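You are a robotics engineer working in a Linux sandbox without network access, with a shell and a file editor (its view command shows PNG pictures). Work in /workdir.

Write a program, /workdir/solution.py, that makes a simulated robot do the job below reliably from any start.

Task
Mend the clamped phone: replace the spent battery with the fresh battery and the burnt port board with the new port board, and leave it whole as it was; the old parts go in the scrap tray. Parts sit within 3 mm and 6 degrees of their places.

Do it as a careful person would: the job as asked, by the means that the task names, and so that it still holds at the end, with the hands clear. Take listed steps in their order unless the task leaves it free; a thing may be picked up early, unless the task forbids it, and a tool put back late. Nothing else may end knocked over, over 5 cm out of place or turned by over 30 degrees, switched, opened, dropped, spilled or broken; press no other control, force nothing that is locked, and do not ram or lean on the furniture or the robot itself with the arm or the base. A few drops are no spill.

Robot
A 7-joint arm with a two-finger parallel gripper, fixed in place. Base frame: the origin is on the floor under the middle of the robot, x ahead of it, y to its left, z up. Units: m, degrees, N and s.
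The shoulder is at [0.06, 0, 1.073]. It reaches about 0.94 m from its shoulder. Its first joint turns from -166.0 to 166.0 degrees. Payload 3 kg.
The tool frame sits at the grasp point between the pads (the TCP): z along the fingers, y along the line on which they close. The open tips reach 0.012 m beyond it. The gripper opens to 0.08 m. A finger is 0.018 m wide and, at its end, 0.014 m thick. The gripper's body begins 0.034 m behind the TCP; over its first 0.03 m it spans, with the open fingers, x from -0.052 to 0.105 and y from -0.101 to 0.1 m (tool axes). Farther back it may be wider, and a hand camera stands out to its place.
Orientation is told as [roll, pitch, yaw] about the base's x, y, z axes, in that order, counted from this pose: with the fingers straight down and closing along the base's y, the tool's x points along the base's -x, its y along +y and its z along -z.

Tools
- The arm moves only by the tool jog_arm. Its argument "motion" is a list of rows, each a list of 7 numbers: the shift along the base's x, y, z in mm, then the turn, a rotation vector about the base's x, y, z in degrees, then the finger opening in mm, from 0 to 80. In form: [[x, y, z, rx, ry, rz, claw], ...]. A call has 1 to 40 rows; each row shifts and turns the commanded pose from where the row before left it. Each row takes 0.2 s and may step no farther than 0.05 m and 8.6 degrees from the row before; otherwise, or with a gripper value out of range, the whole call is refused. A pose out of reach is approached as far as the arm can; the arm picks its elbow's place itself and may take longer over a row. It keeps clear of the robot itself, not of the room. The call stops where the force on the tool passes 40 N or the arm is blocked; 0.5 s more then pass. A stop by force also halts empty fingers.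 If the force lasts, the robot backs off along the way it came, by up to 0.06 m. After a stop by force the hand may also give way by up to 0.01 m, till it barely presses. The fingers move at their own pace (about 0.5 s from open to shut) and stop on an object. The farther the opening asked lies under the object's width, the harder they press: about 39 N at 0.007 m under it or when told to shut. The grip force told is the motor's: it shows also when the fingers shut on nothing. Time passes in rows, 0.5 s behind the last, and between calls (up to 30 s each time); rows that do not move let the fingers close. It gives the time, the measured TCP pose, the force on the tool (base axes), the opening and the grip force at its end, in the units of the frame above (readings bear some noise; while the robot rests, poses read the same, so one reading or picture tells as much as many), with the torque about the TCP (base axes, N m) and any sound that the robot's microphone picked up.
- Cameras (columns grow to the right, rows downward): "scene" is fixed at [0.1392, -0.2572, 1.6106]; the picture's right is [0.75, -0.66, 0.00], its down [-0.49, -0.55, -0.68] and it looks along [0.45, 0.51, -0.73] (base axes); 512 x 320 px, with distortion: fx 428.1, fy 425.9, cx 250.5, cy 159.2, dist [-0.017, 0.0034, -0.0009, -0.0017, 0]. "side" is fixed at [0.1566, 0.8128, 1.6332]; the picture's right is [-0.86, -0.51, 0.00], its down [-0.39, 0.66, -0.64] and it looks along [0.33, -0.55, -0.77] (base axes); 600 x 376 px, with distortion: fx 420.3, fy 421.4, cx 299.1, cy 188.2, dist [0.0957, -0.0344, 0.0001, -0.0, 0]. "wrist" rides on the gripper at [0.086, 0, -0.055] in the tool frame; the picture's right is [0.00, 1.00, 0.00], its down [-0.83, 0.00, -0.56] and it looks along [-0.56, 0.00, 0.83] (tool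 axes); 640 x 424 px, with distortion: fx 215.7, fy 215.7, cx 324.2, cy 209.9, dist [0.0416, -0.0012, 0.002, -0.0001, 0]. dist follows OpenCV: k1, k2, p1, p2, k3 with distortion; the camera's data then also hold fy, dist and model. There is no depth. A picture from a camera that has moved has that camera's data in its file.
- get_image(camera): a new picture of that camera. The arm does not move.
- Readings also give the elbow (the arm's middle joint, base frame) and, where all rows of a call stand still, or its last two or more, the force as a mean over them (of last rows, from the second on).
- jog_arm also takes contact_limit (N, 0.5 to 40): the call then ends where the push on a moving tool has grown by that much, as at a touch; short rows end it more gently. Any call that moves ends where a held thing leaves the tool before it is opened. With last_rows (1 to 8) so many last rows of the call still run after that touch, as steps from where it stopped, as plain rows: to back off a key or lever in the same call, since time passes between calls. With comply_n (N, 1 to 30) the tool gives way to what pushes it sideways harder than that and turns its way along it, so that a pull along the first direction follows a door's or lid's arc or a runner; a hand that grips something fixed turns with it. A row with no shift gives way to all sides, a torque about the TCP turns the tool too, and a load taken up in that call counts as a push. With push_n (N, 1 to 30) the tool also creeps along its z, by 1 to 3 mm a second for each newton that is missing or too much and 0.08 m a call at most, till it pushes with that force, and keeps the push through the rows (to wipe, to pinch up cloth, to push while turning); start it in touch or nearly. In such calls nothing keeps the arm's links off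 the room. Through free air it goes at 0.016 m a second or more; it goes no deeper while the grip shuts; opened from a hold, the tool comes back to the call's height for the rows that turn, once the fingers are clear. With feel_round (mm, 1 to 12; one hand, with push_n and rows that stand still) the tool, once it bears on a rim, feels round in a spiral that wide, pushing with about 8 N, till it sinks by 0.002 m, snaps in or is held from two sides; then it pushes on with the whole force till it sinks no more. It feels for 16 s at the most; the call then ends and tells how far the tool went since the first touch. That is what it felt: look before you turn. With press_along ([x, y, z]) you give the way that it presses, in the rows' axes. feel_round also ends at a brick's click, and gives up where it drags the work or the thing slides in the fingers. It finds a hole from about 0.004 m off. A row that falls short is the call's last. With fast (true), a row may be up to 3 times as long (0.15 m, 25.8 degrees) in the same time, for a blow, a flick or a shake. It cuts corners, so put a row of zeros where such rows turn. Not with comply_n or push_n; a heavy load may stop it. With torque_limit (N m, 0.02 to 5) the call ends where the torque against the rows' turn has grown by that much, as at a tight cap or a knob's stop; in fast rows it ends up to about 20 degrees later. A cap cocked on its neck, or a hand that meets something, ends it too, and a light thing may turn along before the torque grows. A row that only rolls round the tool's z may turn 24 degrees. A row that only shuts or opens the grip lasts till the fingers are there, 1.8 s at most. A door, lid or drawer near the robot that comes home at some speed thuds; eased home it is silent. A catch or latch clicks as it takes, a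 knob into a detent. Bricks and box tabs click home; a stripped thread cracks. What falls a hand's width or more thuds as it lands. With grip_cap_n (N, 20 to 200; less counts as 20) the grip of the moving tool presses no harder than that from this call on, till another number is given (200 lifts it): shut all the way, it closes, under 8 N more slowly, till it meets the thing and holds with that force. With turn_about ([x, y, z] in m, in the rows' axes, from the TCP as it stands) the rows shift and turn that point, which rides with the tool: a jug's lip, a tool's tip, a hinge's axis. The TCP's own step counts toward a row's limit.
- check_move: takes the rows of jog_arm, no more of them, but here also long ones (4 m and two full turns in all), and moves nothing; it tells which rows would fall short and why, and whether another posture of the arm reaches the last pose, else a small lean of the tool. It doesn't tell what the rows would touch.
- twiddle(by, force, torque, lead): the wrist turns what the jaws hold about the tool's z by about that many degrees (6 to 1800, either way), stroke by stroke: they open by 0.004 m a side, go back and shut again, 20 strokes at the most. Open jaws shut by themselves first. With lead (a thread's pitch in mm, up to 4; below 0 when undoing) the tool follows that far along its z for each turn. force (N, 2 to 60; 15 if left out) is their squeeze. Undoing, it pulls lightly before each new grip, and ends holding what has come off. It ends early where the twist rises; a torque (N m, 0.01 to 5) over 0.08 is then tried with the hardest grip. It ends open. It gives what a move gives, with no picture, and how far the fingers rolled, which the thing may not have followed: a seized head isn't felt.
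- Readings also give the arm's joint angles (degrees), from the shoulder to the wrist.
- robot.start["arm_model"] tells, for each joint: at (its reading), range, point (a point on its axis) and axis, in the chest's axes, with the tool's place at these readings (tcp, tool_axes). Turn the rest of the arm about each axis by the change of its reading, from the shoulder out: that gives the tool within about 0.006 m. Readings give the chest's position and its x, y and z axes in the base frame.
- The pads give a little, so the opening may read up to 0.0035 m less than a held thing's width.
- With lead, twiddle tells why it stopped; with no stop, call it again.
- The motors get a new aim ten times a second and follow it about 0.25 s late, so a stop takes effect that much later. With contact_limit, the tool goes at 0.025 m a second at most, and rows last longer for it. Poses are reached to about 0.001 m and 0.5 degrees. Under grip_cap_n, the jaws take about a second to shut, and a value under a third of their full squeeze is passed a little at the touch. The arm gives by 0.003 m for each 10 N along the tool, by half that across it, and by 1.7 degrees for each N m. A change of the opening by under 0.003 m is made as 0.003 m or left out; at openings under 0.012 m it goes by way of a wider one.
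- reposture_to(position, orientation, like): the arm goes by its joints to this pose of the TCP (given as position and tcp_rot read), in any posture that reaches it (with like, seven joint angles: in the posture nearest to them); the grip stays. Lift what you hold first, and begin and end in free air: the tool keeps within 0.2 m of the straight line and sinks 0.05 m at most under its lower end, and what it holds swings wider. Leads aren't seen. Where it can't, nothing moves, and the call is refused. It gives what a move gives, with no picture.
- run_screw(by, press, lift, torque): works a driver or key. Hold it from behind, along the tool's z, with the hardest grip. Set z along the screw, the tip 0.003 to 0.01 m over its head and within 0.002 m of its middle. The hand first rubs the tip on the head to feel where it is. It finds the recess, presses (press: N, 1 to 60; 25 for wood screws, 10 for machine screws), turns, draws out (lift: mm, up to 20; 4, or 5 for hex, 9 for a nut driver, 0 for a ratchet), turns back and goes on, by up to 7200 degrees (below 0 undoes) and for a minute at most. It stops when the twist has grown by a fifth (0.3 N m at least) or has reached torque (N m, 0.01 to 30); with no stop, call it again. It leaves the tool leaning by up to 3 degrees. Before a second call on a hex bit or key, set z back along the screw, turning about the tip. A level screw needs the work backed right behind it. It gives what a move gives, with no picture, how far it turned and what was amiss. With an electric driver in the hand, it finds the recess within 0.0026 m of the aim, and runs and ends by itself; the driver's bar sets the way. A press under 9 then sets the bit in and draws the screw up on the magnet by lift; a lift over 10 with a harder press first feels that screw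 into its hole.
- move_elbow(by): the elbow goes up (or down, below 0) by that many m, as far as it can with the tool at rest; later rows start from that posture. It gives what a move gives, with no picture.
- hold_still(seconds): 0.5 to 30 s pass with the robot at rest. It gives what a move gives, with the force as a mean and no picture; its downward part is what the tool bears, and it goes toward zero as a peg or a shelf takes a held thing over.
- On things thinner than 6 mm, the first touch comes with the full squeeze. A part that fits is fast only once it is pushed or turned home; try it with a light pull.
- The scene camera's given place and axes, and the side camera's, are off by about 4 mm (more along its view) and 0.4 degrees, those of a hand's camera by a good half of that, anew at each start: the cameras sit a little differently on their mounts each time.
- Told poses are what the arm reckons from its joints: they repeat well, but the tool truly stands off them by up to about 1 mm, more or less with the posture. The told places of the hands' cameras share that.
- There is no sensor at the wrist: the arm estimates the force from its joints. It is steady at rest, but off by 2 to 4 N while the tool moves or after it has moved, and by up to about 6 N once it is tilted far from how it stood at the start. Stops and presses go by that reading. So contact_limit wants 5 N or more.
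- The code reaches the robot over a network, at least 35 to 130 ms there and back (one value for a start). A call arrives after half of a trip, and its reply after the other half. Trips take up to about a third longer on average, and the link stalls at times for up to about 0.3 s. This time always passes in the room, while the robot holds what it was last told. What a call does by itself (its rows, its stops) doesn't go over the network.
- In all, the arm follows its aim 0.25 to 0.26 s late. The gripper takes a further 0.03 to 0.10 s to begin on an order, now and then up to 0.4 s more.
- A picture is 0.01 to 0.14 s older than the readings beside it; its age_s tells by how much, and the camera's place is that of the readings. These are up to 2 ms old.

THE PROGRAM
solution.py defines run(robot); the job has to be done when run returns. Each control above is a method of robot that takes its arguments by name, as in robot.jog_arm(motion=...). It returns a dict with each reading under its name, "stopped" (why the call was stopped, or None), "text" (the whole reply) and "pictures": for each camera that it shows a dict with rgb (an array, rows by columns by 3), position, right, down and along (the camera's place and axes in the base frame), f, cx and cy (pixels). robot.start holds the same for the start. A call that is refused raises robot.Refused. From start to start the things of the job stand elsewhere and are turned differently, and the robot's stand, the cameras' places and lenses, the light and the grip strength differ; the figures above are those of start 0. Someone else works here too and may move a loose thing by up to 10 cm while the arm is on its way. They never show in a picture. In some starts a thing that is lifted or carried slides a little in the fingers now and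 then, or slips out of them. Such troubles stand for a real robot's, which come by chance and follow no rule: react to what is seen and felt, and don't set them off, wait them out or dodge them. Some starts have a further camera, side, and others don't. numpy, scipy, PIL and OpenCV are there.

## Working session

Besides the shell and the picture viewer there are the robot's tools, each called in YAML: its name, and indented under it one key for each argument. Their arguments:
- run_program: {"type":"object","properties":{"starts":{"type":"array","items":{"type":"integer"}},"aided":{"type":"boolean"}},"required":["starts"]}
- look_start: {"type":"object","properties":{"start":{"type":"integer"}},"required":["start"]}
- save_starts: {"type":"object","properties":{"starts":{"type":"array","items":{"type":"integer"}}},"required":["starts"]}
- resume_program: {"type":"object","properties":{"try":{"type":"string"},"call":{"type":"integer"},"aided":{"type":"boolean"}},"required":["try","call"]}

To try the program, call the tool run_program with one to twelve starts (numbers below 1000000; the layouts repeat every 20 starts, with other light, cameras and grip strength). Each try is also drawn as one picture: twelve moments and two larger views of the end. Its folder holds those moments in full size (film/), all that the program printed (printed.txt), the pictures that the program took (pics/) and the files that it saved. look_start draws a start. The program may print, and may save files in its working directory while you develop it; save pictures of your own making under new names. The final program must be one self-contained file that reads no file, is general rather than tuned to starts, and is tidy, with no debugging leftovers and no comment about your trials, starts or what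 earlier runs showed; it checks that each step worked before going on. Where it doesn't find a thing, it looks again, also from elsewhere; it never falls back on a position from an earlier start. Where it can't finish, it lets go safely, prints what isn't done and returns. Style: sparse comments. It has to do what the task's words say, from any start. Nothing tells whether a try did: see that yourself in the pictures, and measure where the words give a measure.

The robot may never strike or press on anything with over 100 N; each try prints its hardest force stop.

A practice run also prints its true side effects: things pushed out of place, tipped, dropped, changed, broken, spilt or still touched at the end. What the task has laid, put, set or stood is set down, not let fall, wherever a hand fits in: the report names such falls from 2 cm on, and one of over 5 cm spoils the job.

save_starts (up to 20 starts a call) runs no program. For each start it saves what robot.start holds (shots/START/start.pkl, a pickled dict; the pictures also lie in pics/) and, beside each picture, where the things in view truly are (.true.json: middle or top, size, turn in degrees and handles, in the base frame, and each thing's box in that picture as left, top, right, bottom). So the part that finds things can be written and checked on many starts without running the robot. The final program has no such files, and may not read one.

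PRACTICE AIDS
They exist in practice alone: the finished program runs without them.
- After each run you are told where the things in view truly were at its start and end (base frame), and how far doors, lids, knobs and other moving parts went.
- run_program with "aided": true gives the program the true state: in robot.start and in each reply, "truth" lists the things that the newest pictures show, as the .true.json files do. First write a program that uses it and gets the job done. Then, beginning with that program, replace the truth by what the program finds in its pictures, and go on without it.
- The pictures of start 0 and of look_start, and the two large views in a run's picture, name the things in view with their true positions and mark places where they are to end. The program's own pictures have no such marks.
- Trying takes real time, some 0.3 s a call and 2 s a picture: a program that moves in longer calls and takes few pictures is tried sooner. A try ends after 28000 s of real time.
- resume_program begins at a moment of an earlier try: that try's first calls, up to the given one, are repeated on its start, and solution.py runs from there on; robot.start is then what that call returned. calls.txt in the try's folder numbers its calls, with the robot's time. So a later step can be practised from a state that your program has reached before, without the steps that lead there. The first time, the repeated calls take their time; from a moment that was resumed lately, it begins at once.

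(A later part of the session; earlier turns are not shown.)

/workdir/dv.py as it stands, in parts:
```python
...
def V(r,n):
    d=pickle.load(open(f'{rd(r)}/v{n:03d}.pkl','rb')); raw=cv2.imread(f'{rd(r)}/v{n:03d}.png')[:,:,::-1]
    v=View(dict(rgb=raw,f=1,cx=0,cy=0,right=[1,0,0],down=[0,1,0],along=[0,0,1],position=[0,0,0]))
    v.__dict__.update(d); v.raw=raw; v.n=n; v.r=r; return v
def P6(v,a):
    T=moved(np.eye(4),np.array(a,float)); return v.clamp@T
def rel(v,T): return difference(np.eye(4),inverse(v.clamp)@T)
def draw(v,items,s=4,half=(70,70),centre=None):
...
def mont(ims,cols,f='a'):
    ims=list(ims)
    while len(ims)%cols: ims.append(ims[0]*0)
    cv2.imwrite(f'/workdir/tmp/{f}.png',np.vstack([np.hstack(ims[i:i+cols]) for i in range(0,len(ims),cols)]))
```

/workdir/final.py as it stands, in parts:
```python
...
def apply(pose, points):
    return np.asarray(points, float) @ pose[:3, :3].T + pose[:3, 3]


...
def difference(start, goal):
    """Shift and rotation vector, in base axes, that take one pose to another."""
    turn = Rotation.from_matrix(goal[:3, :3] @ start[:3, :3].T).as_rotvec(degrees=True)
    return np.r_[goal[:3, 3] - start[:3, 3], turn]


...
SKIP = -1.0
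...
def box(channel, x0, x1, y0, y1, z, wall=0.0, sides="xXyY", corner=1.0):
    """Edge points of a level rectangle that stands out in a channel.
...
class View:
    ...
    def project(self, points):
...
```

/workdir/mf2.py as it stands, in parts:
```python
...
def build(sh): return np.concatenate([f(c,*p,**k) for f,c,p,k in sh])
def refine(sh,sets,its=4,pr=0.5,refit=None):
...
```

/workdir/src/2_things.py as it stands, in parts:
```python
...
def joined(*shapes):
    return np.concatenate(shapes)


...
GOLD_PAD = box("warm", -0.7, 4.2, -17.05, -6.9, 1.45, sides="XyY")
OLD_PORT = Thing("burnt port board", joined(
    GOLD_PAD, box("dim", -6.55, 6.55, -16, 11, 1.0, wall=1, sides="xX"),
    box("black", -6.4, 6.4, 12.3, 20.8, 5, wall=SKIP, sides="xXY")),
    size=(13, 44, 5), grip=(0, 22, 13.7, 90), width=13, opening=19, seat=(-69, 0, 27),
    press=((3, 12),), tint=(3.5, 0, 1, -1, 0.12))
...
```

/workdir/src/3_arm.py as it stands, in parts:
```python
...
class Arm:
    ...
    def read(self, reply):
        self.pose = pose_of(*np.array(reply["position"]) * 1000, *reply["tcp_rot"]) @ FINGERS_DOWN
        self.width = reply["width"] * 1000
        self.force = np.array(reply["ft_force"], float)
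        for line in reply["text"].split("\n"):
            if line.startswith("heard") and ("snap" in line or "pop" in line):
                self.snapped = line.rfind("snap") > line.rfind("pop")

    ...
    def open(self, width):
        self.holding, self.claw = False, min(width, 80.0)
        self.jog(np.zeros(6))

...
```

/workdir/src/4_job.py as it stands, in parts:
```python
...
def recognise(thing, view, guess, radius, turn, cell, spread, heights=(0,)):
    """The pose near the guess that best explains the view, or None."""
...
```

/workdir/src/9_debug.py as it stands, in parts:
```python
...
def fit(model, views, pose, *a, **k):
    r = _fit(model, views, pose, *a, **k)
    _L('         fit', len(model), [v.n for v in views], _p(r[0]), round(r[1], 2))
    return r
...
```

View /workdir/tmp/a.png

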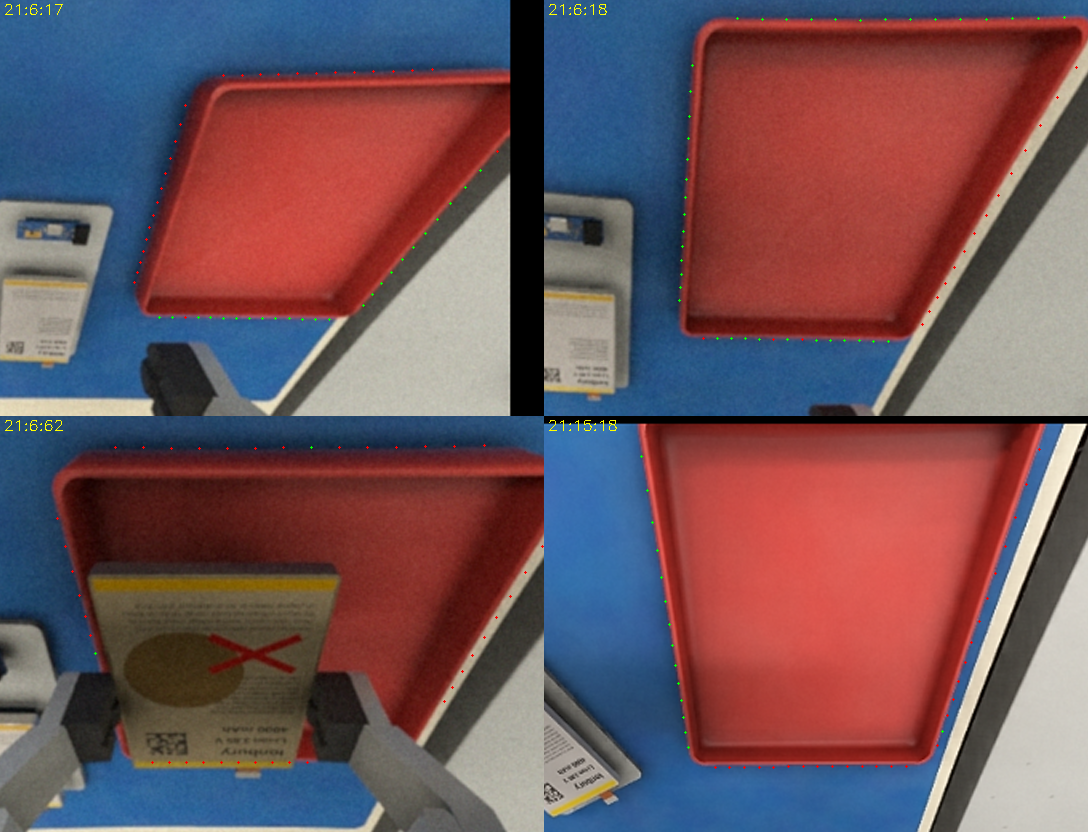

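```bash
cd /workdir && python - <<'E'
from mf2 import *
sets=[]
for r,ns in (('21:6',(17,18,19)),('21:1',(19,20,21)),('21:15',(17,18,19))):
    vs=[V(r,n) for n in ns]; sets.append([vs,P6(vs[0],[-20,352,0,0,0,0]),[2,2,.1,.01,.01,1]])
for w in (14,17,19):
    print(w); refine([(box,'red',[-75,75,-70,70,20],dict(wall=w,corner=14))],sets,4,pr=0.2)
    print([rel(S[0][0],S[1]) for S in sets])
# burnt port
sets=[]
for r,ns,p,sp in (('21:6',(69,70,71,72),[-69,0,27,0,0,0],None),('21:6',(77,),[-45,308,4,0,0,-90],[3,3,.1,.01,.01,3])):
    vs=[V(r,n) for n in ns]; sets.append([vs,P6(vs[0],p),sp])
m=joined(GOLD_PAD,box('black',-6.55,6.55,-22,11,1,wall=1,sides='xXy'),box('black',-6.4,6.4,12.3,20.8,5,wall=SKIP,sides='xXY'))
v=sets[1][0][0]
t=replace(OLD_PORT,model=m)
sets[1][1]=recognise(t,v,sets[1][1],22,20,1.2,(3,3,.5,1,1,5)); print(rel(v,sets[1][1]))
PO=[(box,'black',[-6.5,6.5,-22,11,1],dict(wall=1,sides='xXy')),(box,'warm',[-0.7,4.2,-17,-7,1.45],dict(sides='XyY')),(box,'black',[-6.4,6.4,12.3,20.8,5],dict(wall=4,sides='xXY'))]
PO=refine(PO,sets,6)
for S in sets:
    for v in S[0]: q=fit(build(PO),[v],S[1],(3,3,3,5,5,5)); print('   ',difference(S[1],q[0]),q[1])
mont([draw(v,[(build(PO),S[1])],4,(35,55)) for S in sets for v in S[0]],5)
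E
```

```text
14
   box red [-74.89  74.99 -69.66  70.36  19.18] {'wall': 14, 'corner': 14} n 486 / 486 mad 0.13
[array([-20.26, 351.49,  -0.17,  -0.  ,  -0.  ,   0.06]), array([-20.12, 351.78,  -0.32,  -0.  ,   0.  ,   0.  ]), array([-20.31, 351.52,  -0.57,   0.  ,   0.01,  -0.05])]
17
   box red [-74.92  74.02 -69.79  69.44  20.31] {'wall': 17, 'corner': 14} n 486 / 486 mad 0.11
[array([-20.16, 351.91,  -0.29,  -0.01,  -0.01,   0.02]), array([-19.97, 352.06,  -0.57,  -0.  ,   0.01,   0.01]), array([-19.97, 351.9 ,  -1.07,  -0.  ,   0.01,  -0.03])]
19
   box red [-74.91  73.47 -69.65  69.04  21.01] {'wall': 19, 'corner': 14} n 486 / 486 mad 0.16
[array([-20.15, 351.81,  -0.51,  -0.01,  -0.01,   0.02]), array([-19.9 , 352.05,  -0.73,  -0.  ,   0.01,   0.01]), array([-19.82, 351.93,  -1.3 ,  -0.  ,   0.02,  -0.03])]
[-42.2  299.66   3.87  -0.06   0.12 -88.55]
   box black [ -6.66   6.36 -22.    11.     0.03] {'wall': 1, 'sides': 'xXy'} n 129 / 175 mad 0.14
   box warm [ -0.7    4.16 -17.3   -6.88   0.93] {'sides': 'XyY'} n 40 / 45 mad 0.14
   box black [-6.75  6.34 12.29 20.68  4.49] {'wall': 4, 'sides': 'xXY'} n 72 / 75 mad 0.15
    [-0.03 -1.26  1.58  3.6   1.53  0.09] 0.7720162917889668
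    [ 0.1  -0.69  0.97 -1.12 -0.34 -0.34] 0.8983050847457628
    [ 0.02 -0.48  0.35  0.5   1.35 -0.39] 0.613953498797228
    [ 0.09  0.86 -0.81  0.78  0.72  0.09] 0.6847197861321228
    [ 0.12 -0.02 -0.22 -0.81 -0.62 -0.05] 0.816464537281101
```

View /workdir/tmp/a.png

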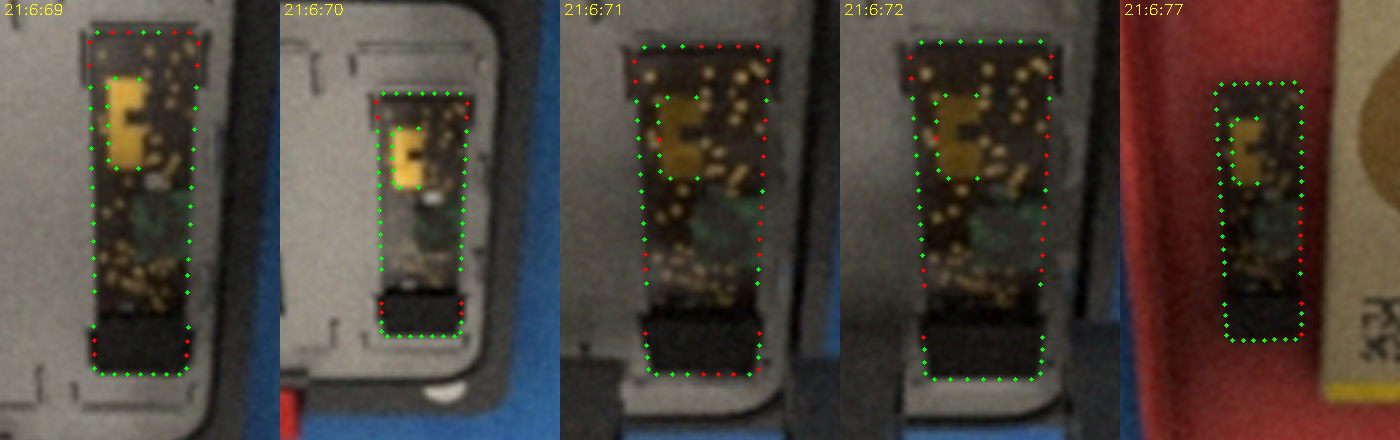

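```bash
cd /workdir && grep -n 'fit.*\]' runs/021_start1/log.txt | awk '$1 ~ /:1(4[0-9]|5[0-4])$/' | cut -c1-100 | head -14; grep 'LOC new port' runs/021_start15/log.txt runs/018_start0/log.txt; python - <<'E'
exec(open('dv.py').read())
ims=[]
for n in (49,50,51):
    v=V('21:1',n)
    x,y=np.meshgrid(np.arange(20,85,0.12),np.arange(38,-38,-0.12)); P=apply(v.clamp,np.stack([x,y,0*x+30],-1)); px=v.project(P).astype('f4')
    im=cv2.remap(v.raw[:,:,::-1].copy(),px[...,0],px[...,1],cv2.INTER_CUBIC); im=cv2.convertScaleAbs(im,alpha=1.4)
    q=lambda a,b:(int((a-20)/.12),int((38-b)/.12))
    for X,c in ((42,(0,255,255)),(51,(0,255,0))):
        cv2.rectangle(im,q(X-9,-3.7),q(X+9,10.3),c,1); cv2.rectangle(im,q(X-9,-20.7),q(X+9,-34.7),c,1)
    ims.append(im)
mont(ims[:2],2)
E
```

```text
189:142          fit 122 [50] [ 0.07  0.13  0.03 -0.   -0.01  0.  ] 0.96
190:142          fit 83 [50] [-12.29 -11.97  29.42   0.3   -0.97   0.06] 0.97
191:142          fit 83 [50] [-11.42 -17.72  28.32   2.49  -1.05   8.05] 0.5
192:142          fit 83 [50] [-11.25  -6.03  28.41  -2.01  -0.34  -8.27] 0.46
193:143          fit 122 [51] [ 0.32  0.22  0.04  0.   -0.    0.  ] 0.89
194:143          fit 83 [50, 51] [-11.9  -12.03  28.98  -0.3   -0.08   0.03] 0.92
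195:143          fit 83 [50, 51] [-11.9  -12.01  29.05  -0.    -0.     0.02] 0.92
197:147          fit 122 [52] [ 0.18  0.2   0.17 -0.01  0.    0.02] 0.83
198:147          fit 83 [52] [-12.09 -12.05  29.13  -0.     0.09  -0.  ] 0.92
201:153          fit 122 [53] [ 0.25  0.14  0.14 -0.   -0.    0.04] 0.95
202:153          fit 83 [53] [-12.74 -12.    30.83   0.15  -0.13  -0.04] 0.99
203:153          fit 83 [53] [-10.53  -2.56  28.42  -1.66  -0.33 -12.66] 0.3
204:153          fit 83 [53] [-12.49 -12.01  30.02  -0.18  -0.53  -0.06] 0.99
205:154          fit 122 [54] [ 0.18  0.05  0.28 -0.    0.    0.01] 0.89
runs/021_start15/log.txt:35   LOC new port board [-21.57 152.74  11.98   0.     0.    29.07]
runs/021_start15/log.txt:280   LOC new port board [-21.66 152.89  11.38   0.     0.    29.12]
runs/021_start15/log.txt:311   LOC new port board [-69.12   0.06  28.37  -0.    -0.     0.17]
runs/021_start15/log.txt:324   LOC new port board [-69.13  -0.22  27.12   0.    -0.     0.31]
runs/018_start0/log.txt:48   LOC new port board [-118.79  208.23   11.94   -5.94   -0.92   -3.  ]
runs/018_start0/log.txt:296   LOC new port board [-118.79  208.47   11.27   -5.38    1.21   -3.23]
runs/018_start0/log.txt:342   LOC new port board [-68.46   0.18  27.65  -4.01  -0.91   4.65]
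runs/018_start0/log.txt:344   LOC new port board [-68.37  -0.18  28.39  -5.42  -0.56   4.9 ]
runs/018_start0/log.txt:393   LOC new port board [-68.68   0.37  27.83  -4.6   -0.63   2.48]
runs/018_start0/log.txt:396   LOC new port board [-68.65  -1.37  29.89  -4.05  -0.27   2.59]
runs/018_start0/log.txt:443   LOC new port board [-68.64  -0.9   28.95  -3.58   0.54   2.36]
runs/018_start0/log.txt:462   LOC new port board [-68.51  -0.83  27.86  -3.79   0.7    2.97]
runs/018_start0/log.txt:464   LOC new port board [-68.61  -0.74  27.82  -3.38   0.43   3.11]
runs/018_start0/log.txt:516   LOC new port board [-68.92  -1.34  30.01  -4.     3.29  -0.86]
runs/018_start0/log.txt:534   LOC new port board [-68.89  -1.07  28.08  -3.44   1.68  -1.94]
```

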